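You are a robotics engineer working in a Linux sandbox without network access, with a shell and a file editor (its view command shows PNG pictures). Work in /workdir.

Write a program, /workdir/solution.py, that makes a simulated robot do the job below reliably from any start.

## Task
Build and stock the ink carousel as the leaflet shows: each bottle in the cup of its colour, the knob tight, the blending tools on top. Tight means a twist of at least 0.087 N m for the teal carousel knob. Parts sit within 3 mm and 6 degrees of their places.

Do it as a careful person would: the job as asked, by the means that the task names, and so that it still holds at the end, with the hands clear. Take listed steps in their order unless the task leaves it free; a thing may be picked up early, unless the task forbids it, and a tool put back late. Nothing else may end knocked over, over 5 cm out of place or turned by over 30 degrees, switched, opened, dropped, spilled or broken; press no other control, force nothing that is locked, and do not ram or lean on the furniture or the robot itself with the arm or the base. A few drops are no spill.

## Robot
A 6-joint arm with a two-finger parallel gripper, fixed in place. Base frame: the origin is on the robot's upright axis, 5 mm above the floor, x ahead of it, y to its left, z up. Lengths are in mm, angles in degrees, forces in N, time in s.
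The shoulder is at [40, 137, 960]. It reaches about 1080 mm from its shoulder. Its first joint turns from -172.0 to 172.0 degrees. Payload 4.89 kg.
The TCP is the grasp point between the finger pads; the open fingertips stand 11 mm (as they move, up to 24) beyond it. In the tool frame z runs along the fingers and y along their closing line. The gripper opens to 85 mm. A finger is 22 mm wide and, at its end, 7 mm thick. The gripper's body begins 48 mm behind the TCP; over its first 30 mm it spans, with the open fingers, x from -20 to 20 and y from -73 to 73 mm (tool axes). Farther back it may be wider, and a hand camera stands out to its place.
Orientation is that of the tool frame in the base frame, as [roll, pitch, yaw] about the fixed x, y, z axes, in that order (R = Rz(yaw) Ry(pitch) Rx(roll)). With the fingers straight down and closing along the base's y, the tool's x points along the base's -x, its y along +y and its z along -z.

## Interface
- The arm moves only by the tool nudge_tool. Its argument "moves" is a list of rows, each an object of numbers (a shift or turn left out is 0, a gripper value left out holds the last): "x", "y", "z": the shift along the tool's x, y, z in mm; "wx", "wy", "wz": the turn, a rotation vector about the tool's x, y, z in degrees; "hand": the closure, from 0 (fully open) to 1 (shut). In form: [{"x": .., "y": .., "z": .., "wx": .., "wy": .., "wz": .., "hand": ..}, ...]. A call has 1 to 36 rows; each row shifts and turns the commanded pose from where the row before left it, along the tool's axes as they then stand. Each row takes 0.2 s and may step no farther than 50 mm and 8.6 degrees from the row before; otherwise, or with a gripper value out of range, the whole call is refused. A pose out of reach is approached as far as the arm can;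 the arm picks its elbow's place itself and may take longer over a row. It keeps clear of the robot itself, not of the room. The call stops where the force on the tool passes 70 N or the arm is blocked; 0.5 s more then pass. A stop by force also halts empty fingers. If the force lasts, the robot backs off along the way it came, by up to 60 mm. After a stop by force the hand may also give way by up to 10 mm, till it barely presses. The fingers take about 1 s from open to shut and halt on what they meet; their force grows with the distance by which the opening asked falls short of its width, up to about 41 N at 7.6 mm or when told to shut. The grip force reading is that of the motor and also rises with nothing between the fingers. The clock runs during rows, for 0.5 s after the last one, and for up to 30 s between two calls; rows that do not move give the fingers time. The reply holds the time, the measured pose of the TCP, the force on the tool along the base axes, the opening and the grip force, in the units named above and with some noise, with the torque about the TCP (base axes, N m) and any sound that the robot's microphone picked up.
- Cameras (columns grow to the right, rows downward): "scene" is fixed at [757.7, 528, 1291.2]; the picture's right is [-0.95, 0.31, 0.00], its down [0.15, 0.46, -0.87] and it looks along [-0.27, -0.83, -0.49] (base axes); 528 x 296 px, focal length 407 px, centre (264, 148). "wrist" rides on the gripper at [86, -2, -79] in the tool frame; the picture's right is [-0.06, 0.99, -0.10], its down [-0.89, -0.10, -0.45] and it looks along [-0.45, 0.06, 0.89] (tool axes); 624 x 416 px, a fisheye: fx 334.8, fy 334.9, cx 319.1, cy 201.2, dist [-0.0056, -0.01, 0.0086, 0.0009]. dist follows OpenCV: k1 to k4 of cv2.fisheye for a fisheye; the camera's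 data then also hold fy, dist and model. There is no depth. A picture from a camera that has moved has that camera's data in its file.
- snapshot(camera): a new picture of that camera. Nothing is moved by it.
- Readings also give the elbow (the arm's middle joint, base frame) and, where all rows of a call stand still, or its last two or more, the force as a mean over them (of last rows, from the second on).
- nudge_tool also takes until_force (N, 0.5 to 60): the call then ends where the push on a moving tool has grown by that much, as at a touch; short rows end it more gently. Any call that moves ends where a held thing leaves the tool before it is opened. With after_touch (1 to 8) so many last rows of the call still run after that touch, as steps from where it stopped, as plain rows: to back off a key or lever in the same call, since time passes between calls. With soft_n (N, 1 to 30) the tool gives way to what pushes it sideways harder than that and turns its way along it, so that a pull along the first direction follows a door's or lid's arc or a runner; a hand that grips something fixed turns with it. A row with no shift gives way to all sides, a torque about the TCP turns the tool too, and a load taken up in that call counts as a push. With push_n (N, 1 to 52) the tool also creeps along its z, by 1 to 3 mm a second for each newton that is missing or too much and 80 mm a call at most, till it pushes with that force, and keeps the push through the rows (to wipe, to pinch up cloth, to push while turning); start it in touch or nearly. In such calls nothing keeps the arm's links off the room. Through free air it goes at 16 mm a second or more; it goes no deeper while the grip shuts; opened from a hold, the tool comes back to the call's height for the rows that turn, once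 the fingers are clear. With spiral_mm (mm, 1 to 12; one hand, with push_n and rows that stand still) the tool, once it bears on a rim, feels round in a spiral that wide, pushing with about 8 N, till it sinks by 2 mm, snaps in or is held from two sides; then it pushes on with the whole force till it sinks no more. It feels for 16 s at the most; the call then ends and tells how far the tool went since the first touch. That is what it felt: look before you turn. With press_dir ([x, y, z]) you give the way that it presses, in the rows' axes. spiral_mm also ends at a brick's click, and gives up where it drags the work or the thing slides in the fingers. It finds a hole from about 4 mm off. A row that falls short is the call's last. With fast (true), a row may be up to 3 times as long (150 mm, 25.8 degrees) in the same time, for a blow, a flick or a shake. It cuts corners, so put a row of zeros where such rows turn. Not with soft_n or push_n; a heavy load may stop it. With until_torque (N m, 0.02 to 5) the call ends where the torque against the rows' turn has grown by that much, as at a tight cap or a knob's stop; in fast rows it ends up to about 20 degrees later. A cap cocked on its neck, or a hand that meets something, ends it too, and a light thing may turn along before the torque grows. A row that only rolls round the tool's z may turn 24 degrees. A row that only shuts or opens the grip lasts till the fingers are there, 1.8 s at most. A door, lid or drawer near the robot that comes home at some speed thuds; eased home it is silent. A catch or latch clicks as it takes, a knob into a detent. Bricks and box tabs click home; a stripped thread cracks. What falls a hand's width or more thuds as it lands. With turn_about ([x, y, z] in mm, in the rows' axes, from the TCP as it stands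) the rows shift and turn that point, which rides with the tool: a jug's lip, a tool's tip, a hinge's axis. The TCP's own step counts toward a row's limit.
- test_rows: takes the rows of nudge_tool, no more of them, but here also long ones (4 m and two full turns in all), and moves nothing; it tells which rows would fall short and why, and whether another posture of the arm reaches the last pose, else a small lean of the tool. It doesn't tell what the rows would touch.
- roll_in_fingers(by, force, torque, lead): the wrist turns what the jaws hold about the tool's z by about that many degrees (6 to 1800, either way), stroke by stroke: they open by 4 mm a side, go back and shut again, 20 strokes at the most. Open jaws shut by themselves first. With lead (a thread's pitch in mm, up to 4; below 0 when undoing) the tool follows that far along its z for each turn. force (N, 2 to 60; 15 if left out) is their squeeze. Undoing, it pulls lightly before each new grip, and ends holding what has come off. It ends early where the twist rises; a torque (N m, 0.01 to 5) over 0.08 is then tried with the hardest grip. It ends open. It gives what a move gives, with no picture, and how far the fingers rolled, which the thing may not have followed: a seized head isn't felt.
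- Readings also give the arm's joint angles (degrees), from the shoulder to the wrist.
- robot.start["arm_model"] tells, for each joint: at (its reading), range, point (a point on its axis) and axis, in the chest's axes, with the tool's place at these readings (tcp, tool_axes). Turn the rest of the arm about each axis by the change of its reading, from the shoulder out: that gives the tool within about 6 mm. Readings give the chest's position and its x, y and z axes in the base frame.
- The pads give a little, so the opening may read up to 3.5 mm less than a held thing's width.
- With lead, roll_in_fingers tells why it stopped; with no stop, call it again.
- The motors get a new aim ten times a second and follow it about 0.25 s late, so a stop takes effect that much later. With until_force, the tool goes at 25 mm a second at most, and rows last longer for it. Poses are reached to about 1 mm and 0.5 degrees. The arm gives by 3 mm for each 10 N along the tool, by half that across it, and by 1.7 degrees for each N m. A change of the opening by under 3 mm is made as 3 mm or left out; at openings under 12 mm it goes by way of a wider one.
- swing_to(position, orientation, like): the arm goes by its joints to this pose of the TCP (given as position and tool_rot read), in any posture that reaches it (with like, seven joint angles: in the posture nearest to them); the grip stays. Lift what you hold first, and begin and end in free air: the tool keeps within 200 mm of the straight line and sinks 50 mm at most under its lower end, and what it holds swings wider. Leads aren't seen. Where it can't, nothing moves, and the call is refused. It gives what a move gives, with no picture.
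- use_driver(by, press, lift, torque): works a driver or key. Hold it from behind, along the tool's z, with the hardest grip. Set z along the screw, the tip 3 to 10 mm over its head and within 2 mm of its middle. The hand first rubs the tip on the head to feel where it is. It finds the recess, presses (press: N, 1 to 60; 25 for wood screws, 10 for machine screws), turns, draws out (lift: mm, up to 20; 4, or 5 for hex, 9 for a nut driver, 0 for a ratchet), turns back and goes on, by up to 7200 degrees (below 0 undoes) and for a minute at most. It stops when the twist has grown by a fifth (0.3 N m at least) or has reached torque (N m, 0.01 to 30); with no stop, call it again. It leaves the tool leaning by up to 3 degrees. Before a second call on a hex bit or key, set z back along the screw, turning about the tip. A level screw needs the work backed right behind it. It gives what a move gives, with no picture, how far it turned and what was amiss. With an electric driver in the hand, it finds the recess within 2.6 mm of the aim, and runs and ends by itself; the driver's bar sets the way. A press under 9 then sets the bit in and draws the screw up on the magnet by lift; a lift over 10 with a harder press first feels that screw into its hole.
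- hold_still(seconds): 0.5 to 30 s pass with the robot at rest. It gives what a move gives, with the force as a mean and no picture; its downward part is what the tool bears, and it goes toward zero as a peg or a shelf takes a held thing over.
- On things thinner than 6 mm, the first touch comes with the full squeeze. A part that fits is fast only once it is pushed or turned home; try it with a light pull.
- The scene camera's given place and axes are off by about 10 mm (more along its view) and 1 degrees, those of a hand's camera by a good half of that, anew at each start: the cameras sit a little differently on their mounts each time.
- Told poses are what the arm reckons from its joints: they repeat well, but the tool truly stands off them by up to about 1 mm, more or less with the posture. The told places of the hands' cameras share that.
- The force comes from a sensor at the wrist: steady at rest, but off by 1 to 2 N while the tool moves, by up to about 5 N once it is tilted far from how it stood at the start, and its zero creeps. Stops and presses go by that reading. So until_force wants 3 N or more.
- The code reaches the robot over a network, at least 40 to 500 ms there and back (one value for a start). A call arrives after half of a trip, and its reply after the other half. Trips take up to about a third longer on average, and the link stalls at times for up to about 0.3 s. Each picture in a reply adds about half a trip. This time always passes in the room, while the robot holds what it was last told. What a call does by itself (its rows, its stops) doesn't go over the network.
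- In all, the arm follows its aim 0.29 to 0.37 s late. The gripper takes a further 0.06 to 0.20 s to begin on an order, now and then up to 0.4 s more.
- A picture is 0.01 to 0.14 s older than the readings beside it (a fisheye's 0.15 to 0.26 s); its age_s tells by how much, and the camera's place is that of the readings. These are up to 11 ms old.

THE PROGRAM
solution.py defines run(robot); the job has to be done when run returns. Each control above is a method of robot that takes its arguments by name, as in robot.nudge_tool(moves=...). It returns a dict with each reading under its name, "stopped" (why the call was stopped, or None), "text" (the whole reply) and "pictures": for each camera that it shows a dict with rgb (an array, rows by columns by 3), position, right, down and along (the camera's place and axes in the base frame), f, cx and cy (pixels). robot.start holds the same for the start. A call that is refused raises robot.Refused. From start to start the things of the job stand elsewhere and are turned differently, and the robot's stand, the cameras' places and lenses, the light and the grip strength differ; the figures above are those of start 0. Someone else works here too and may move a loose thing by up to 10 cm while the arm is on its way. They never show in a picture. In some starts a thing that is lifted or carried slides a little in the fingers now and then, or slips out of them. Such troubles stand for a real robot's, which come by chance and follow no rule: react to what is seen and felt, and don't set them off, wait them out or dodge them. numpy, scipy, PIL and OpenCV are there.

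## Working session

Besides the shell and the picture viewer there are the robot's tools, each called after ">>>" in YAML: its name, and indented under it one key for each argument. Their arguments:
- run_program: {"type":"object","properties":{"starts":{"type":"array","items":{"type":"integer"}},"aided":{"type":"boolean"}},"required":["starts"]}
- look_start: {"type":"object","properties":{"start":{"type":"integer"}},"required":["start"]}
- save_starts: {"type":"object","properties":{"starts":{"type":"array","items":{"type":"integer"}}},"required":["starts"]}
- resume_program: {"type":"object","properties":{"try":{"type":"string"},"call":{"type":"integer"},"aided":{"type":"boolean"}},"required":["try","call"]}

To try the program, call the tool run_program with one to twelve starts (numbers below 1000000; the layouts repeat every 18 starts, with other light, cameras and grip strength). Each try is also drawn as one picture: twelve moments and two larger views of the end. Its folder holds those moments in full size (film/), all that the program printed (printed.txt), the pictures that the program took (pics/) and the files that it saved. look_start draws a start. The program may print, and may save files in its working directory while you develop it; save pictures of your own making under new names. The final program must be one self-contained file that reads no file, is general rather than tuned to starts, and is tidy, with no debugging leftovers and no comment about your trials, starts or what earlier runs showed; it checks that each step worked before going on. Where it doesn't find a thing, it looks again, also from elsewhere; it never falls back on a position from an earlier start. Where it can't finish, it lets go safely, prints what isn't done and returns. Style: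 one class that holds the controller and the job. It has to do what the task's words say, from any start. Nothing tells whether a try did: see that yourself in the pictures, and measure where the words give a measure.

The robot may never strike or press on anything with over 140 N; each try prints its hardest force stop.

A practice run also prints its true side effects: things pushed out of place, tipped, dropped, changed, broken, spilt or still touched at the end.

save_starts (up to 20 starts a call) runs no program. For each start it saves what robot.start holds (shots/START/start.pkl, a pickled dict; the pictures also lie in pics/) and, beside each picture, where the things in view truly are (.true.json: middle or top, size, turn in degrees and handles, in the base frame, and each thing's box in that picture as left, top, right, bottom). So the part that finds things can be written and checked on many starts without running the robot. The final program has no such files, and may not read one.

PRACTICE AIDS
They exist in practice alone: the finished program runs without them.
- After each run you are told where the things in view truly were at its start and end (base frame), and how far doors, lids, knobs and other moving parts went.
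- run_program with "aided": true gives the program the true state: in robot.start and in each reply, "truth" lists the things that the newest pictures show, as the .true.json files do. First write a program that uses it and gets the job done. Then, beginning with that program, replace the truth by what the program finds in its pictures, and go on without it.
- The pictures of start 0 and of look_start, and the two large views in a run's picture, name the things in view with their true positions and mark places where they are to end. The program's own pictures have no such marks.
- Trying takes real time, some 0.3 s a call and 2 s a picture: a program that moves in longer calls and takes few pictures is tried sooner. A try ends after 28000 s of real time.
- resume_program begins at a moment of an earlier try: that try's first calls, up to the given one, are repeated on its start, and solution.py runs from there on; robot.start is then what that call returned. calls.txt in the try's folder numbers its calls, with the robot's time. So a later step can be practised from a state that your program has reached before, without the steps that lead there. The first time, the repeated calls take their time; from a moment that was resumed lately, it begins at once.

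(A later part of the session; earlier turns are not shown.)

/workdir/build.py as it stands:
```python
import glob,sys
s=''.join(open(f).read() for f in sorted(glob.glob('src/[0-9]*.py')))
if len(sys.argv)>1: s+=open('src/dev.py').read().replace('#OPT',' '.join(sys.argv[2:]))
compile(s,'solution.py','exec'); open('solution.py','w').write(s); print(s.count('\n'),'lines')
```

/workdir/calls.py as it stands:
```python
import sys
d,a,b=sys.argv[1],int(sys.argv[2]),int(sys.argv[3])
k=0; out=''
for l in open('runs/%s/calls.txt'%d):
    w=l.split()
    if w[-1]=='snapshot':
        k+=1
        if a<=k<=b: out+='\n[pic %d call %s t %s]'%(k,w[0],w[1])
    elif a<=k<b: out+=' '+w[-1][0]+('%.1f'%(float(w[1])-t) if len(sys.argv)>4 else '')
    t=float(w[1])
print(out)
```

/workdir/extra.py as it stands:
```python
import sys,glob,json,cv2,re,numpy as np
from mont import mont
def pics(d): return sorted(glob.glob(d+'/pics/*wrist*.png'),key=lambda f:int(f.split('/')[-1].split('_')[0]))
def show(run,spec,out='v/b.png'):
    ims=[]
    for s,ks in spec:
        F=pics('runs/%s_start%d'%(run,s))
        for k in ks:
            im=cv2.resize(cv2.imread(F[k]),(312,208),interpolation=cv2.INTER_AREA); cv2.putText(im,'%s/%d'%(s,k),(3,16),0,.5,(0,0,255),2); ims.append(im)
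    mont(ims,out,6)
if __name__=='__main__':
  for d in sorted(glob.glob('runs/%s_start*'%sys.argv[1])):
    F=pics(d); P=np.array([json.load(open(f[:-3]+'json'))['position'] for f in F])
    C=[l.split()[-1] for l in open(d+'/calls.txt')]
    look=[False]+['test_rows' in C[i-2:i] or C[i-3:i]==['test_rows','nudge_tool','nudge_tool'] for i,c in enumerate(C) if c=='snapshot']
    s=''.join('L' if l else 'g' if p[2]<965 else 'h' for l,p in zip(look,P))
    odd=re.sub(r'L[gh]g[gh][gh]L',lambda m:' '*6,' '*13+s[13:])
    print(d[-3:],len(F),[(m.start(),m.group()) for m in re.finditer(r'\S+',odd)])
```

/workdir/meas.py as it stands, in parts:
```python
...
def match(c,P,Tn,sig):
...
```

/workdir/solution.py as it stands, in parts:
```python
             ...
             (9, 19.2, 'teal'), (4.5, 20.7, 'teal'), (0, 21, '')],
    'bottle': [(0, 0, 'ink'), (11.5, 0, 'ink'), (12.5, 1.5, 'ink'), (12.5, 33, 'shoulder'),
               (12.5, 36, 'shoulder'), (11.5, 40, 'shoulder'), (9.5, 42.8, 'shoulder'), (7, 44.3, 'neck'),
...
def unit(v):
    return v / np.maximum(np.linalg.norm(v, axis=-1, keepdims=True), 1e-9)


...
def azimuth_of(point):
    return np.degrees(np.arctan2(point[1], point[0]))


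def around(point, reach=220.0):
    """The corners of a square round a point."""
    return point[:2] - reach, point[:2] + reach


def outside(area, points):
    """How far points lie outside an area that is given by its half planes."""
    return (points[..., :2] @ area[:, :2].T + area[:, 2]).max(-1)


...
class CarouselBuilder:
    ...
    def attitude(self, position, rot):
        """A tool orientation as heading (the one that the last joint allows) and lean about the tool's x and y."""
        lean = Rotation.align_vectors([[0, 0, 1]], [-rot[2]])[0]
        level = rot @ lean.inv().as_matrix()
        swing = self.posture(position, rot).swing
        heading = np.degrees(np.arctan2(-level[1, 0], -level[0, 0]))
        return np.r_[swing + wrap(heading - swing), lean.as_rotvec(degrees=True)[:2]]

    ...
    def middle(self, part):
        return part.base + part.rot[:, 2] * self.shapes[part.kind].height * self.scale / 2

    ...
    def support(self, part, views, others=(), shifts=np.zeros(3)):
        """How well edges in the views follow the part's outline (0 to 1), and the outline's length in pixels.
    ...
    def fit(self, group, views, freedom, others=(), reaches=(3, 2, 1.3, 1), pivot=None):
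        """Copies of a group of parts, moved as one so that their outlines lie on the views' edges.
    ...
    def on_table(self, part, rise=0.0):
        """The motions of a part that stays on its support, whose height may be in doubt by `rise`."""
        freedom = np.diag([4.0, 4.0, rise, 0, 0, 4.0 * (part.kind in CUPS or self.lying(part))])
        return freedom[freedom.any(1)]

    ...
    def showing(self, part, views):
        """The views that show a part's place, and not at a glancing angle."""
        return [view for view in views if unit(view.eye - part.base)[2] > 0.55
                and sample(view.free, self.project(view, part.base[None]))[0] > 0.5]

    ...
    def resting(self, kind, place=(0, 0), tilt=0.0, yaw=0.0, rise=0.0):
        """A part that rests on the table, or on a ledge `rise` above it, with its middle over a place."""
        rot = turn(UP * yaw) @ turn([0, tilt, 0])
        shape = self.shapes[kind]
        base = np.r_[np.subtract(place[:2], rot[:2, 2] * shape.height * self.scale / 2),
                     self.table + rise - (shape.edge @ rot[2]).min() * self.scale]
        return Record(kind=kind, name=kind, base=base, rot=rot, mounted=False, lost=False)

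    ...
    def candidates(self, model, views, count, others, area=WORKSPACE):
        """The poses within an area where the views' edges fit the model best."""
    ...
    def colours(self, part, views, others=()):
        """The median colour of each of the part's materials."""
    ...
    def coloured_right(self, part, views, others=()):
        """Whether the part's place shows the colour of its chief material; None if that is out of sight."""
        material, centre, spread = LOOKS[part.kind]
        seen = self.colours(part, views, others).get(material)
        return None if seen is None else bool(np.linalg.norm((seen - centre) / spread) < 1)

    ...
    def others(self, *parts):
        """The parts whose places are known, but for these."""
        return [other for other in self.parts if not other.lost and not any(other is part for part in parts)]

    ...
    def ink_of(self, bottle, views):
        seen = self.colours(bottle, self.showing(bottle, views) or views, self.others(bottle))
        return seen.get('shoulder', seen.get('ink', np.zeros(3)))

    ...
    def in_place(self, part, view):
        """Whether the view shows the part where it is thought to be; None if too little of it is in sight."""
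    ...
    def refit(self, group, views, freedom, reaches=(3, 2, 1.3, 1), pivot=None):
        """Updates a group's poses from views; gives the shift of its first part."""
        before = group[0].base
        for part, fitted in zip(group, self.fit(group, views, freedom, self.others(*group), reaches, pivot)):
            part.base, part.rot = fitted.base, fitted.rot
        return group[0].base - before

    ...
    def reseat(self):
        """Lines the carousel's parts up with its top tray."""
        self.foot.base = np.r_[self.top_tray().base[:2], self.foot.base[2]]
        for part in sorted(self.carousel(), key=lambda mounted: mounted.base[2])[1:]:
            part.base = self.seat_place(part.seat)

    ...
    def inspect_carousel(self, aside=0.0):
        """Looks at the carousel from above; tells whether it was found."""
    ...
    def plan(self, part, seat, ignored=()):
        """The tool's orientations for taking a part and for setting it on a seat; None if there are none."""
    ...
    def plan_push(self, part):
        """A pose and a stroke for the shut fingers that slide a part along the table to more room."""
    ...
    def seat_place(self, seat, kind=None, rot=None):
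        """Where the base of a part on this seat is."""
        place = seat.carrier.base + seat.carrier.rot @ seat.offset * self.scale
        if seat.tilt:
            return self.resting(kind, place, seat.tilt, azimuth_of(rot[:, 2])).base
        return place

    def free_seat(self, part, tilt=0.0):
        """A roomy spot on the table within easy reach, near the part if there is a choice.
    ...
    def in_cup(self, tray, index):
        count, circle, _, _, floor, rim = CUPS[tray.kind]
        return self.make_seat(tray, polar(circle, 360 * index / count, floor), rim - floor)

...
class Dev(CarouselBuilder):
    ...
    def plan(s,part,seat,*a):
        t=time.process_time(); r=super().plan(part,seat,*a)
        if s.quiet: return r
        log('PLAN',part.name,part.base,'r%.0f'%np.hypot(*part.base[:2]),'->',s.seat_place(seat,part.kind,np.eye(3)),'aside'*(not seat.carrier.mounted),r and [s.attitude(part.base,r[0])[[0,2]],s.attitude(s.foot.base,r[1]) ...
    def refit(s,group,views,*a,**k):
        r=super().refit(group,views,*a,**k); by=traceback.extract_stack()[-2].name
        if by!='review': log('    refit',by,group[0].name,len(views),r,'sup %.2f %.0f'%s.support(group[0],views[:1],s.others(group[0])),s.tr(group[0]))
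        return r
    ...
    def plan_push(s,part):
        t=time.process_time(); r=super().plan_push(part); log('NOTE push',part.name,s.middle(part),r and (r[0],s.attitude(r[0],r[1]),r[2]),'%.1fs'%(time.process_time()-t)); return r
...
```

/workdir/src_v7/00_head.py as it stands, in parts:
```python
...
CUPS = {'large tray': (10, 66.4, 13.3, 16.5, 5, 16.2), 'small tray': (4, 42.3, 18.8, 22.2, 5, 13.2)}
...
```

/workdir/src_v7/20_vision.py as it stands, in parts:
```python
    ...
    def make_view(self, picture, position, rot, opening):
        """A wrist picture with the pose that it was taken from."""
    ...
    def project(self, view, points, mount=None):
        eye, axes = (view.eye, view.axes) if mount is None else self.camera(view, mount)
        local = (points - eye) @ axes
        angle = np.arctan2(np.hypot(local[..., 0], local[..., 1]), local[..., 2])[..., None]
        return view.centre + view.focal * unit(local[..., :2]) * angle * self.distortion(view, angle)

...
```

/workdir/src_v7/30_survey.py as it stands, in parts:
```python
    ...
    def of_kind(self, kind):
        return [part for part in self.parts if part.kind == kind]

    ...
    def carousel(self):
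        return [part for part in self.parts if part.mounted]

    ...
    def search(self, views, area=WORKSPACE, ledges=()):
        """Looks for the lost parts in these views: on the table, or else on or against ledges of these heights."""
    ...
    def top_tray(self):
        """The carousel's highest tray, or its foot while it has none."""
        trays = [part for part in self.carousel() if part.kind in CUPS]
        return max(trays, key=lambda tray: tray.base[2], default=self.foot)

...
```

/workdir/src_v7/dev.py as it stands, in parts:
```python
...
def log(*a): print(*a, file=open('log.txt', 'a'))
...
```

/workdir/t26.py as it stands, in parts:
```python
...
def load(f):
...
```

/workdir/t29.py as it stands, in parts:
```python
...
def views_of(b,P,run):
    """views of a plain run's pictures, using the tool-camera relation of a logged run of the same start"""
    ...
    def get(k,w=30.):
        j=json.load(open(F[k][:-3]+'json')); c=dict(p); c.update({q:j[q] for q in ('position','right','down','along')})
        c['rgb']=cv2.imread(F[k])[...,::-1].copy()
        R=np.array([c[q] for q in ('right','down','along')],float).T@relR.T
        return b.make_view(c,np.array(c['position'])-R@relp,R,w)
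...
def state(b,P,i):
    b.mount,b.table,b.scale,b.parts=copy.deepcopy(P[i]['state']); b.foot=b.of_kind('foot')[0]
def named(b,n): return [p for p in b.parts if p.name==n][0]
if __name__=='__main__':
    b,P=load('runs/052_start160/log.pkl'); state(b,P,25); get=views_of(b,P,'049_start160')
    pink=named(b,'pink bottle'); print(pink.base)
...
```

>>> run_program:
  starts: [160,142,178,196,16,34]
  aided: true

```text
start 160: the program crashed; ended at 2206 s after 869 calls; force stops 0; side effects: none; picture: runs/054_start160/film.png
truly, at the start (base frame, mm): carousel foot middle [648.0, -203.0, 822.0], turned 71.0 degrees; large carousel tray middle [550.0, -423.0, 749.0], turned -69.0 degrees; black spacer tube middle [500.0, -259.0, 763.0], turned -19.0 degrees; small carousel tray middle [505.0, -633.0, 745.0], turned -174.0 degrees; brass glide ring middle [637.0, 122.0, 735.0], turned -34.0 degrees; sealed red ink bottle middle [577.0, 47.0, 769.0], turned 67.0 degrees; sealed orange ink bottle middle [528.0, 1.0, 769.0], turned 64.0 degrees; sealed yellow ink bottle middle [627.0, -33.0, 769.0], turned -61.0 degrees; sealed green ink bottle middle [710.0, -412.0, 769.0], turned 120.0 degrees; sealed teal ink bottle middle [709.0, 230.0, 769.0], turned -89.0 degrees; sealed blue ink bottle middle [656.0, -603.0, 769.0], turned -19.0 degrees; sealed purple ink bottle middle [741.0, -608.0, 769.0], turned 39.0 degrees; sealed pink ink bottle middle [698.0, 158.0, 769.0], turned -117.0 degrees; sealed brown ink bottle middle [798.0, -240.0, 769.0], turned 140.0 degrees; sealed grey ink bottle middle [678.0, -532.0, 769.0], turned -61.0 degrees; wooden blending tool middle [593.0, -702.0, 771.0], turned 51.0 degrees
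truly, at the end (base frame, mm): carousel foot middle [649.0, -203.0, 822.0], turned 70.0 degrees; large carousel tray middle [648.0, -203.0, 776.0], turned 16.0 degrees; black spacer tube middle [649.0, -203.0, 829.0], turned 0.0 degrees; small carousel tray middle [648.0, -203.0, 886.0], turned -137.0 degrees; sealed red ink bottle middle [577.0, 47.0, 769.0], turned 67.0 degrees; sealed orange ink bottle middle [528.0, 1.0, 769.0], turned 64.0 degrees; sealed yellow ink bottle middle [627.0, -33.0, 769.0], turned -61.0 degrees; sealed green ink bottle middle [710.0, -412.0, 769.0], turned 120.0 degrees; sealed teal ink bottle middle [709.0, 230.0, 769.0], turned -89.0 degrees; sealed blue ink bottle middle [656.0, -603.0, 769.0], turned -19.0 degrees; sealed purple ink bottle middle [741.0, -608.0, 769.0], turned 39.0 degrees; sealed pink ink bottle middle [698.0, 158.0, 769.0], turned -117.0 degrees; sealed brown ink bottle middle [798.0, -240.0, 769.0], turned 140.0 degrees; sealed grey ink bottle middle [678.0, -532.0, 769.0], turned -61.0 degrees; wooden blending tool middle [593.0, -702.0, 771.0], turned 51.0 degrees; wooden blending tool middle [726.0, -43.0, 771.0], turned -121.0 degrees
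The knob is tight at 0.28 N m.
Not done, still to be put in place: tool, tool, tool, tool, red bottle, yellow bottle, teal bottle, brown bottle, blue bottle, grey bottle, purple bottle, green bottle, orange bottle, pink bottle
insertion test only

start 142: the program crashed; ended at 2045 s after 871 calls; force stops 0; side effects: none; picture: runs/054_start142/film.png
truly, at the start (base frame, mm): carousel foot middle [648.0, -204.0, 822.0], turned 71.0 degrees; large carousel tray middle [550.0, -423.0, 749.0], turned -69.0 degrees; black spacer tube middle [500.0, -259.0, 763.0], turned -19.0 degrees; small carousel tray middle [505.0, -633.0, 745.0], turned -174.0 degrees; brass glide ring middle [775.0, 1.0, 735.0], turned 111.0 degrees; brass glide ring middle [637.0, 121.0, 735.0], turned -34.0 degrees; sealed red ink bottle middle [577.0, 47.0, 769.0], turned 67.0 degrees; sealed orange ink bottle middle [528.0, 1.0, 769.0], turned 64.0 degrees; sealed yellow ink bottle middle [627.0, -33.0, 769.0], turned -61.0 degrees; sealed green ink bottle middle [709.0, -412.0, 769.0], turned 120.0 degrees; sealed teal ink bottle middle [709.0, 229.0, 769.0], turned -89.0 degrees; sealed blue ink bottle middle [655.0, -603.0, 769.0], turned -19.0 degrees; sealed purple ink bottle middle [741.0, -609.0, 769.0], turned 39.0 degrees; sealed pink ink bottle middle [699.0, 158.0, 769.0], turned -117.0 degrees; sealed brown ink bottle middle [798.0, -240.0, 769.0], turned 140.0 degrees; sealed grey ink bottle middle [678.0, -532.0, 769.0], turned -61.0 degrees
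truly, at the end (base frame, mm): carousel foot middle [647.0, -202.0, 822.0], turned 71.0 degrees; large carousel tray middle [647.0, -201.0, 776.0], turned -52.0 degrees; black spacer tube middle [647.0, -202.0, 829.0], turned -11.0 degrees; small carousel tray middle [646.0, -203.0, 886.0], turned -133.0 degrees; sealed red ink bottle middle [577.0, 47.0, 769.0], turned 67.0 degrees; sealed orange ink bottle middle [528.0, 1.0, 769.0], turned 64.0 degrees; sealed yellow ink bottle middle [627.0, -33.0, 769.0], turned -61.0 degrees; sealed green ink bottle middle [709.0, -412.0, 769.0], turned 120.0 degrees; sealed teal ink bottle middle [709.0, 229.0, 769.0], turned -89.0 degrees; sealed blue ink bottle middle [655.0, -603.0, 769.0], turned -19.0 degrees; sealed purple ink bottle middle [741.0, -609.0, 769.0], turned 39.0 degrees; sealed pink ink bottle middle [699.0, 158.0, 769.0], turned -117.0 degrees; sealed brown ink bottle middle [798.0, -240.0, 769.0], turned 140.0 degrees; sealed grey ink bottle middle [678.0, -532.0, 769.0], turned -61.0 degrees; wooden blending tool middle [593.0, -702.0, 771.0], turned 51.0 degrees; wooden blending tool middle [726.0, -43.0, 771.0], turned -121.0 degrees
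The knob is tight at 0.38 N m.
Not done, still to be put in place: tool, tool, tool, tool, yellow bottle, grey bottle, teal bottle, red bottle, blue bottle, purple bottle, brown bottle, pink bottle, green bottle, orange bottle
insertion test only

start 178: the program crashed; ended at 1876 s after 885 calls; force stops 0; side effects: none; picture: runs/054_start178/film.png
truly, at the start (base frame, mm): carousel foot middle [648.0, -204.0, 822.0], turned 71.0 degrees; large carousel tray middle [550.0, -423.0, 749.0], turned -69.0 degrees; black spacer tube middle [500.0, -259.0, 763.0], turned -19.0 degrees; small carousel tray middle [505.0, -633.0, 745.0], turned -174.0 degrees; brass glide ring middle [775.0, 1.0, 735.0], turned 111.0 degrees; brass glide ring middle [637.0, 121.0, 735.0], turned -34.0 degrees; sealed red ink bottle middle [577.0, 47.0, 769.0], turned 67.0 degrees; sealed orange ink bottle middle [528.0, 1.0, 769.0], turned 64.0 degrees; sealed yellow ink bottle middle [627.0, -33.0, 769.0], turned -61.0 degrees; sealed green ink bottle middle [709.0, -412.0, 769.0], turned 120.0 degrees; sealed teal ink bottle middle [709.0, 229.0, 769.0], turned -89.0 degrees; sealed blue ink bottle middle [655.0, -603.0, 769.0], turned -19.0 degrees; sealed purple ink bottle middle [741.0, -609.0, 769.0], turned 39.0 degrees; sealed pink ink bottle middle [699.0, 158.0, 769.0], turned -117.0 degrees; sealed brown ink bottle middle [798.0, -240.0, 769.0], turned 140.0 degrees; sealed grey ink bottle middle [678.0, -532.0, 769.0], turned -61.0 degrees
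truly, at the end (base frame, mm): carousel foot middle [643.0, -201.0, 822.0], turned 71.0 degrees; large carousel tray middle [642.0, -200.0, 776.0], turned -51.0 degrees; black spacer tube middle [642.0, -200.0, 829.0], turned -12.0 degrees; small carousel tray middle [643.0, -200.0, 886.0], turned -143.0 degrees; sealed red ink bottle middle [577.0, 47.0, 769.0], turned 67.0 degrees; sealed orange ink bottle middle [528.0, 1.0, 769.0], turned 64.0 degrees; sealed yellow ink bottle middle [627.0, -33.0, 769.0], turned -61.0 degrees; sealed green ink bottle middle [709.0, -412.0, 769.0], turned 120.0 degrees; sealed teal ink bottle middle [709.0, 229.0, 769.0], turned -89.0 degrees; sealed blue ink bottle middle [655.0, -603.0, 769.0], turned -19.0 degrees; sealed purple ink bottle middle [741.0, -609.0, 769.0], turned 39.0 degrees; sealed pink ink bottle middle [699.0, 158.0, 769.0], turned -117.0 degrees; sealed brown ink bottle middle [798.0, -240.0, 769.0], turned 140.0 degrees; sealed grey ink bottle middle [678.0, -532.0, 769.0], turned -61.0 degrees; wooden blending tool middle [593.0, -702.0, 771.0], turned 51.0 degrees; wooden blending tool middle [726.0, -43.0, 771.0], turned -121.0 degrees
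The knob is tight at 0.44 N m.
Not done, still to be put in place: tool, tool, tool, tool, red bottle, blue bottle, yellow bottle, purple bottle, grey bottle, teal bottle, green bottle, brown bottle, pink bottle, orange bottle
insertion test only

start 196: the program crashed; ended at 1628 s after 689 calls; force stops 0; side effects: none; picture: runs/054_start196/film.png
truly, at the start (base frame, mm): carousel foot middle [648.0, -204.0, 822.0], turned 71.0 degrees; large carousel tray middle [550.0, -423.0, 749.0], turned -69.0 degrees; black spacer tube middle [500.0, -259.0, 763.0], turned -19.0 degrees; small carousel tray middle [505.0, -633.0, 745.0], turned -174.0 degrees; brass glide ring middle [775.0, 1.0, 735.0], turned 111.0 degrees; brass glide ring middle [637.0, 121.0, 735.0], turned -34.0 degrees; sealed red ink bottle middle [577.0, 47.0, 769.0], turned 67.0 degrees; sealed orange ink bottle middle [528.0, 1.0, 769.0], turned 64.0 degrees; sealed yellow ink bottle middle [627.0, -33.0, 769.0], turned -61.0 degrees; sealed green ink bottle middle [709.0, -412.0, 769.0], turned 120.0 degrees; sealed teal ink bottle middle [709.0, 229.0, 769.0], turned -89.0 degrees; sealed blue ink bottle middle [655.0, -603.0, 769.0], turned -19.0 degrees; sealed purple ink bottle middle [741.0, -609.0, 769.0], turned 39.0 degrees; sealed pink ink bottle middle [699.0, 158.0, 769.0], turned -117.0 degrees; sealed brown ink bottle middle [798.0, -240.0, 769.0], turned 140.0 degrees; sealed grey ink bottle middle [678.0, -532.0, 769.0], turned -61.0 degrees
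truly, at the end (base frame, mm): carousel foot middle [616.0, -261.0, 822.0], turned 70.0 degrees; large carousel tray middle [616.0, -262.0, 776.0], turned -51.0 degrees; black spacer tube middle [616.0, -261.0, 829.0], turned -10.0 degrees; small carousel tray middle [616.0, -261.0, 886.0], turned -146.0 degrees; sealed red ink bottle middle [577.0, 47.0, 769.0], turned 67.0 degrees; sealed orange ink bottle middle [528.0, 1.0, 769.0], turned 64.0 degrees; sealed yellow ink bottle middle [627.0, -33.0, 769.0], turned -61.0 degrees; sealed green ink bottle middle [709.0, -412.0, 769.0], turned 120.0 degrees; sealed teal ink bottle middle [709.0, 229.0, 769.0], turned -89.0 degrees; sealed blue ink bottle middle [655.0, -603.0, 769.0], turned -19.0 degrees; sealed purple ink bottle middle [741.0, -609.0, 769.0], turned 39.0 degrees; sealed pink ink bottle middle [699.0, 158.0, 769.0], turned -117.0 degrees; sealed brown ink bottle middle [798.0, -240.0, 769.0], turned 140.0 degrees; sealed grey ink bottle middle [678.0, -532.0, 769.0], turned -61.0 degrees; wooden blending tool middle [593.0, -702.0, 771.0], turned 51.0 degrees; wooden blending tool middle [726.0, -43.0, 771.0], turned -121.0 degrees
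The knob is tight at 0.24 N m.
Not done, still to be put in place: tool, tool, tool, tool, red bottle, yellow bottle, blue bottle, teal bottle, brown bottle, purple bottle, green bottle, grey bottle, orange bottle, pink bottle
insertion test only

start 16: the program crashed; ended at 1431 s after 630 calls; force stops 0; side effects: none; picture: runs/054_start16/film.png
truly, at the start (base frame, mm): carousel foot middle [648.0, -204.0, 822.0], turned 71.0 degrees; large carousel tray middle [550.0, -423.0, 749.0], turned -69.0 degrees; black spacer tube middle [500.0, -259.0, 763.0], turned -19.0 degrees; small carousel tray middle [505.0, -633.0, 745.0], turned -174.0 degrees; brass glide ring middle [775.0, 1.0, 735.0], turned 111.0 degrees; brass glide ring middle [637.0, 121.0, 735.0], turned -34.0 degrees; sealed red ink bottle middle [577.0, 47.0, 769.0], turned 67.0 degrees; sealed orange ink bottle middle [528.0, 1.0, 769.0], turned 64.0 degrees; sealed yellow ink bottle middle [627.0, -33.0, 769.0], turned -61.0 degrees; sealed green ink bottle middle [709.0, -412.0, 769.0], turned 120.0 degrees; sealed teal ink bottle middle [709.0, 229.0, 769.0], turned -89.0 degrees; sealed blue ink bottle middle [655.0, -603.0, 769.0], turned -19.0 degrees; sealed purple ink bottle middle [741.0, -609.0, 769.0], turned 39.0 degrees; sealed pink ink bottle middle [699.0, 158.0, 769.0], turned -117.0 degrees; sealed brown ink bottle middle [798.0, -240.0, 769.0], turned 140.0 degrees; sealed grey ink bottle middle [678.0, -532.0, 769.0], turned -61.0 degrees
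truly, at the end (base frame, mm): carousel foot middle [651.0, -203.0, 822.0], turned 71.0 degrees; large carousel tray middle [650.0, -203.0, 776.0], turned -41.0 degrees; black spacer tube middle [651.0, -204.0, 829.0], turned 7.0 degrees; small carousel tray middle [651.0, -204.0, 886.0], turned -134.0 degrees; sealed red ink bottle middle [577.0, 47.0, 769.0], turned 67.0 degrees; sealed orange ink bottle middle [528.0, 1.0, 769.0], turned 64.0 degrees; sealed yellow ink bottle middle [627.0, -33.0, 769.0], turned -61.0 degrees; sealed green ink bottle middle [709.0, -412.0, 769.0], turned 120.0 degrees; sealed teal ink bottle middle [709.0, 229.0, 769.0], turned -89.0 degrees; sealed blue ink bottle middle [655.0, -603.0, 769.0], turned -19.0 degrees; sealed purple ink bottle middle [741.0, -609.0, 769.0], turned 39.0 degrees; sealed pink ink bottle middle [699.0, 158.0, 769.0], turned -117.0 degrees; sealed brown ink bottle middle [798.0, -240.0, 769.0], turned 140.0 degrees; sealed grey ink bottle middle [678.0, -532.0, 769.0], turned -61.0 degrees; wooden blending tool middle [593.0, -702.0, 771.0], turned 51.0 degrees; wooden blending tool middle [726.0, -43.0, 771.0], turned -121.0 degrees
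The knob is tight at 0.37 N m.
Not done, still to be put in place: tool, tool, tool, tool, red bottle, yellow bottle, blue bottle, green bottle, teal bottle, grey bottle, brown bottle, purple bottle, pink bottle, orange bottle
insertion test only

start 34: the program crashed; ended at 1501 s after 688 calls; force stops 0; side effects: none; picture: runs/054_start34/film.png
truly, at the start (base frame, mm): carousel foot middle [648.0, -204.0, 822.0], turned 71.0 degrees; large carousel tray middle [550.0, -423.0, 749.0], turned -69.0 degrees; black spacer tube middle [500.0, -259.0, 763.0], turned -19.0 degrees; small carousel tray middle [505.0, -633.0, 745.0], turned -174.0 degrees; brass glide ring middle [775.0, 1.0, 735.0], turned 111.0 degrees; brass glide ring middle [637.0, 121.0, 735.0], turned -34.0 degrees; sealed red ink bottle middle [577.0, 47.0, 769.0], turned 67.0 degrees; sealed orange ink bottle middle [528.0, 1.0, 769.0], turned 64.0 degrees; sealed yellow ink bottle middle [627.0, -33.0, 769.0], turned -61.0 degrees; sealed green ink bottle middle [709.0, -412.0, 769.0], turned 120.0 degrees; sealed teal ink bottle middle [709.0, 229.0, 769.0], turned -89.0 degrees; sealed blue ink bottle middle [655.0, -603.0, 769.0], turned -19.0 degrees; sealed purple ink bottle middle [741.0, -609.0, 769.0], turned 39.0 degrees; sealed pink ink bottle middle [699.0, 158.0, 769.0], turned -117.0 degrees; sealed brown ink bottle middle [798.0, -240.0, 769.0], turned 140.0 degrees; sealed grey ink bottle middle [678.0, -532.0, 769.0], turned -61.0 degrees
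truly, at the end (base frame, mm): carousel foot middle [647.0, -203.0, 822.0], turned 70.0 degrees; large carousel tray middle [648.0, -202.0, 776.0], turned -51.0 degrees; black spacer tube middle [647.0, -203.0, 829.0], turned -11.0 degrees; small carousel tray middle [648.0, -203.0, 886.0], turned -145.0 degrees; sealed red ink bottle middle [577.0, 47.0, 769.0], turned 67.0 degrees; sealed orange ink bottle middle [528.0, 1.0, 769.0], turned 64.0 degrees; sealed yellow ink bottle middle [627.0, -33.0, 769.0], turned -61.0 degrees; sealed green ink bottle middle [709.0, -412.0, 769.0], turned 120.0 degrees; sealed teal ink bottle middle [709.0, 229.0, 769.0], turned -89.0 degrees; sealed blue ink bottle middle [655.0, -603.0, 769.0], turned -19.0 degrees; sealed purple ink bottle middle [741.0, -609.0, 769.0], turned 39.0 degrees; sealed pink ink bottle middle [699.0, 158.0, 769.0], turned -117.0 degrees; sealed brown ink bottle middle [798.0, -240.0, 769.0], turned 140.0 degrees; sealed grey ink bottle middle [678.0, -532.0, 769.0], turned -61.0 degrees; wooden blending tool middle [593.0, -702.0, 771.0], turned 51.0 degrees; wooden blending tool middle [726.0, -43.0, 771.0], turned -121.0 degrees
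The knob is tight at 0.49 N m.
Not done, still to be put in place: tool, tool, tool, tool, red bottle, yellow bottle, blue bottle, teal bottle, pink bottle, purple bottle, brown bottle, green bottle, grey bottle, orange bottle
insertion test only
```

```bash
cd /workdir && python build.py; cat runs/054_*/log.txt | grep -c TRY; cat runs/054_*/log.txt | grep -c "up stopped"; cat > t30.py <<'E'
import glob,re,collections,numpy as np
H=collections.defaultdict(list)
for f in glob.glob('runs/054_*/log.txt'):
    cur=None
    for l in open(f):
        m=re.match(r'TRY (.*) (\d+) seat z (.*)',l)
        if m: cur=(m[1]+('2' if m[1]=='ring' and float(m[3])>850 else ''),float(m[3]))
        elif l.startswith('    hold') or l.startswith('PLAN') or 'refit' in l: cur=cur if 'hold' in l else None
        elif cur and 'FORCE' in l:
            z=float(re.search(r'\[([^\]]*)\]',l)[1].split()[2]); H[cur[0]].append(z-cur[1])
for k,v in H.items(): print(k,len(v),np.histogram(v,[-9,1.5,4,10,30,50,100,140,200])[0])
E
python t30.py
for r in 052_start160 052_start196 049_start161; do python calls.py $r 100 135 t | awk 'length>300' | sed 's/n[12]\.[0-9] //g' | cut -c1-300; done
```

```text
1701 lines
291
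47
ring 127 [35  1  3  4  8 16 26 34]
large tray 257 [37 17 14 25 31 37 30 66]
spacer 81 [50  3  2  3  4  6 13  0]
ring2 133 [42  2 11 15 63  0  0  0]
small tray 160 [37  8 16 75 24  0  0  0]
knob 19 [ 0  0 17  2  0  0  0  0]
[pic 112 call 498 t 1116.6] h1.6 n6.4 n8.4 n9.1 n8.4 n9.1 n8.3 n8.3 n8.3 n9.3 n8.3 n9.5 n8.4 n10.4 n8.3 n14.0 n8.3 t0.7 n4.3
[pic 111 call 488 t 901.2] h1.2 n3.7 n8.0 n9.6 n8.0 n10.9 n8.0 n8.0 n8.0 n10.0 n7.9 n12.0 n8.0 n8.0 n7.9 n12.4 n7.9 n0.9 n0.9 n0.9 n0.9 t0.2 n3.8
[pic 111 call 494 t 919.5] h1.2 n3.8 n8.0 n8.4 n8.0 n10.9 n8.1 n11.7 n8.0 n10.8 n8.0 n12.1 n8.0 n12.0 n8.0 n9.0 n8.0 n9.7 n8.0 n4.9 t0.2 n2.8
```

```bash
cd /workdir && cat > t31.py <<'E'
from t29 import *
np.set_printoptions(precision=2)
b,P=load('runs/052_start160/log.pkl'); state(b,P,27); get=views_of(b,P,'049_start160')
pink=named(b,'pink bottle'); large=named(b,'large tray'); pink.seat=b.in_cup(large,large.cups.index('pink')); pink.mounted=True; pink.base=b.seat_place(pink.seat)
for k in (30,31,32,38,44,114,115,116):
    v=get(k,10 if k<33 else 25); b.look_at=lambda *a:v; print(k,b.inspect_carousel(),end=' ')
    sh=b.refit([pink],[v],b.on_table(pink)); print(sh,np.array(b.support(pink,[v],b.others(pink))),b.in_place(pink,v),{k:c for k,c in b.colours(pink,[v],b.others(pink)).items() if k in('black','neck','shoulder')}); b.reseat()
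b,P=load('runs/052_start157/log.pkl'); state(b,P,26); get=views_of(b,P,'049_start157')
pink=named(b,'pink bottle'); print(pink.base,pink.colour,named(b,'large tray').mounted); pink.lost=True
V=[get(k,10) for k in (31,32,33)]
print([v.eye for v in V],[unit(v.eye-np.array([825,-731,757]))[2] for v in V])
for g in b.candidates(b.resting('bottle',tilt=90),V,3,b.others(),around(pink.base)): print(b.middle(g),g.rot[:,2],g.merit,len(b.showing(g,V)))
for yaw in (-50,-60,-70):
    g=b.resting('bottle',(825,-731),90,yaw); p=b.fit([g],V,b.on_table(g))[0]; print(b.middle(p),azimuth_of(p.rot[:,2]),b.support(p,V),len(b.showing(p,V)),b.coloured_right(p,V),b.colours(p,V)['black'],b.ink_of(p,V),outside(b.work_area,b.middle(p)))
pink.base,pink.rot,pink.lost=p.base,p.rot,False; large=named(b,'large tray')
b.position,b.rot=V[1].tool[:2]
for seat in (b.in_cup(large,large.cups.index('pink')),b.free_seat(pink,0),b.free_seat(pink,90)):
    r=b.plan(pink,seat); print(r and [b.attitude(pink.base,x) for x in r])
print(b.plan_push(pink))
E
python t31.py; sed -n '/def candidates/,/def fingertip/p' solution.py | tail -n +14
```

```text
30 True [-1.1  -0.69  0.  ] [  0.29 206.5 ] False {np.str_('shoulder'): array([-0.6 , -0.01,  0.05]), np.str_('black'): array([-0.56,  0.11,  0.06])}
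31 True [0.27 0.85 0.  ] [  0.07 212.21] False {np.str_('neck'): array([0.07, 0.5 , 0.04]), np.str_('shoulder'): array([-0.31,  0.3 ,  0.05]), np.str_('black'): array([-0.07, -0.02, -0.06])}
32 True [1.07 0.97 0.  ] [  0.46 220.63] True {np.str_('shoulder'): array([-0.79,  0.06,  0.07]), np.str_('black'): array([-0.78,  0.07,  0.07])}
38 True [-2.07 -1.94  0.  ] [  0.37 197.99] True {np.str_('shoulder'): array([-0.61,  0.02,  0.07]), np.str_('black'): array([-0.58,  0.04,  0.08])}
44 True [-0.55  0.38  0.  ] [  0.34 234.49] True {np.str_('shoulder'): array([-0.61,  0.02,  0.06]), np.str_('black'): array([-0.58,  0.2 ,  0.07])}
114 False [ 0.28 -0.12  0.  ] [  0.7  189.61] True {np.str_('neck'): array([-0.17,  0.08,  0.1 ]), np.str_('shoulder'): array([-0.18,  0.34, -0.36]), np.str_('black'): array([-1.08,  0.04,  0.05])}
115 True [-1.44 -0.07  0.  ] [  0.28 211.22] False {np.str_('shoulder'): array([-0.66,  0.  ,  0.04]), np.str_('black'): array([-0.66,  0.1 ,  0.05])}
116 False [ 1.54 -1.08  0.  ] [  0.64 247.33] True {np.str_('neck'): array([-0.95,  0.05, -0.01]), np.str_('shoulder'): array([-0.66,  0.23, -0.32]), np.str_('black'): array([-1.37,  0.03,  0.05])}
[ 786.67 -660.68  745.5 ] [-0.08  0.4   0.02] True
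[array([ 552.02, -583.64, 1047.82]), array([ 621.68, -513.06, 1047.42]), array([ 680.47, -435.58, 1047.99])] [np.float64(0.6839382531107506), np.float64(0.6978707829669719), np.float64(0.6626569192026085)]
[ 826.67 -728.68  757.67] [ 0.5  -0.87  0.  ] 0.3734956383705139 3
[ 708.67 -842.68  757.67] [0.77 0.64 0.  ] 0.2527680993080139 3
[ 694.67 -828.68  757.67] [ 0.5  -0.87  0.  ] 0.23785223066806793 3
[ 825.7  -730.4   757.67] -57.21699716660511 (np.float64(0.5211466349739612), np.float64(458.3711384536164)) 3 False [-0.26  0.02  0.03] [0.06 0.28 0.03] 79.53645000418021
[ 824.55 -731.02  757.67] -60.628058234784795 (np.float64(0.5860285743073786), np.float64(462.3229959477653)) 3 True [-0.51  0.03  0.05] [0.07 0.28 0.03] 79.55497877472897
[ 823.56 -731.48  757.67] -63.73626741842557 (np.float64(0.5500310498653416), np.float64(470.35452185837767)) 3 True [-0.63  0.03  0.04] [0.05 0.28 0.03] 79.50374794317656
None
None
[array([-63.74,   0.  , -37.  ]), array([-189.,    0.,  -37.])]
None
            row, column = np.unravel_index(best.argmax(), best.shape)
            place = grid[row, column]
            found.append(self.swung(model, yaws[maps[:, row, column].argmax()], (place.real, place.imag)))
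            found[-1].merit = float(best.max())
            cv2.circle(best, (int(column), int(row)), 6, 0, -1)
        return found

    def colours(self, part, views, others=()):
        """The median colour of each of the part's materials."""
        shape = self.shapes[part.kind]
        faces, normals = shape.face @ part.rot.T * self.scale + part.base, shape.normal @ part.rot.T
        values, names = [np.zeros((0, 3))], [shape.material[:0]]
        for view in views:
            area = np.cumsum(shape.area * np.maximum((normals * unit(view.eye - faces)).sum(1) - 0.15, 0))
            pick = np.searchsorted(area / area[-1], np.linspace(0.001, 0.999, int(12 * shape.radius)))
            pixels = self.project(view, faces[pick])
            keep = self.unhidden(faces[pick], view.eye, [part, *others]) & (sample(view.free, pixels) > 0.9)
            values.append(np.log(sample(view.smooth, pixels[keep]) + 8) - self.table_colour(view, part))
            names.append(shape.material[pick][keep])
        values, names = np.concatenate(values) @ OPPONENTS, np.concatenate(names)
        return {name: np.median(values[names == name], axis=0) for name in set(names)}

    def mismatch(self, part, view, shifts, earlier, earlier_view):
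        """For each shift of a part, how much its surface in a view differs from that in an earlier one."""
        shape = self.shapes[part.kind]
        faces, old = (shape.face @ pose.rot.T * self.scale + pose.base for pose in (part, earlier))
        area = shape.area * (shape.normal @ part.rot.T * unit(view.eye - faces)).sum(1)
        keep = (area > 0) & self.unhidden(faces, view.eye, [part])
        pixels, old_pixels = self.project(view, faces[keep] + shifts[:, None]), self.project(earlier_view, old[keep])
        weight = area[keep] * sample(view.free, pixels) * sample(earlier_view.free, old_pixels) + 1e-9
        weight /= weight.sum(1, keepdims=True)
        change = np.log((sample(view.smooth, pixels) + 20) / (sample(earlier_view.smooth, old_pixels) + 20))
        change = (change - (change * weight[..., None]).sum(1, keepdims=True)) @ OPPONENTS * [0.6, 1, 1]
        return np.sqrt((weight * np.minimum((change ** 2).sum(2), 0.25)).sum(1))

    def table_colour(self, view, part):
        """The colour of the table round a part, which stands for the light there."""
        inner = self.shapes[part.kind].radius + 15 + min(3 * (part.base[2] - self.table), 130)
        ring = np.exp(1j * np.arange(200) * 2.4) * np.linspace(inner, inner + 75, 200)
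        pixels = self.project(view, np.c_[ring.real + part.base[0], ring.imag + part.base[1], np.full(200, self.table)])
        showing = sample(view.free, pixels) > 0.9
        values = np.log((sample(view.smooth, pixels[showing]) if showing.any() else view.smooth[view.free > 0]) + 8)
        values = values[values.mean(1) > np.percentile(values.mean(1), 85) - 0.6]
        return np.median(values, axis=0)

    # ---------------------------------------------------------------- the hand's shape

    @staticmethod
    def fingertip(opening):
```

```bash
cd /workdir && cat > t32.py <<'E'
from t29 import *
import multiprocessing as mp,os
def work(d):
    out=[]
    try: b,P=load(d+'/log.pkl'); F=picfiles(d)
    except Exception as e: return out
    if len(F)!=len(P)+1: return out
    for i,p in enumerate(P[:-1]):
        if p['by']!='look_from' or i<14: continue
        state(b,P,i+1); top=b.top_tray()
        if top is b.foot: continue
        v=b.make_view(dict(p,rgb=cv2.imread(F[i+1])[...,::-1].copy()),p['p'],p['R'],p['w'])
        if np.linalg.norm(b.project(v,b.middle(b.foot)[None])[0]-[315,170])>60 or not b.in_place(top,v): continue
        kind='bottle' if top.kind=='large tray' else 'tool'
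        for k in range(CUPS[top.kind][0]):
            place=b.seat_place(b.in_cup(top,k))
            there=[q for q in b.carousel() if np.linalg.norm(q.base-place)<4]
            if there and (i+k)%3: continue
            q=there[0] if there else [q for q in b.of_kind(kind) if not q.mounted and (kind=='tool' or q.ink==top.cups[k])]
            if not there:
                if not q: continue
                q=q[0]
            old=q.base,q.rot,q.lost; q.base,q.rot,q.lost=place,np.eye(3),False
            m0=b.support(q,[v],b.others(q))[0]
            sh=np.linalg.norm(b.refit([q],[v],b.on_table(q))); m,l=b.support(q,[v],b.others(q)); c=b.colours(q,[v],b.others(q))
            out.append(dict(d=d,i=i+1,name=q.name,there=bool(there),m0=m0,m=m,l=l,sh=sh,c=c,colour=getattr(q,'colour',None),verdict=b.in_place(q,v)))
            q.base,q.rot,q.lost=old
    return out
if __name__=='__main__':
    D=glob.glob('runs/028_*')+glob.glob('runs/052_*')+glob.glob('runs/039_*')
    R=sum(mp.Pool(4).map(work,D,1),[]); pickle.dump(R,open('t32.pkl','wb')); print(len(R))
E
nproc; OMP_NUM_THREADS=1 timeout 560 python t32.py
```

```text
2
1776
```

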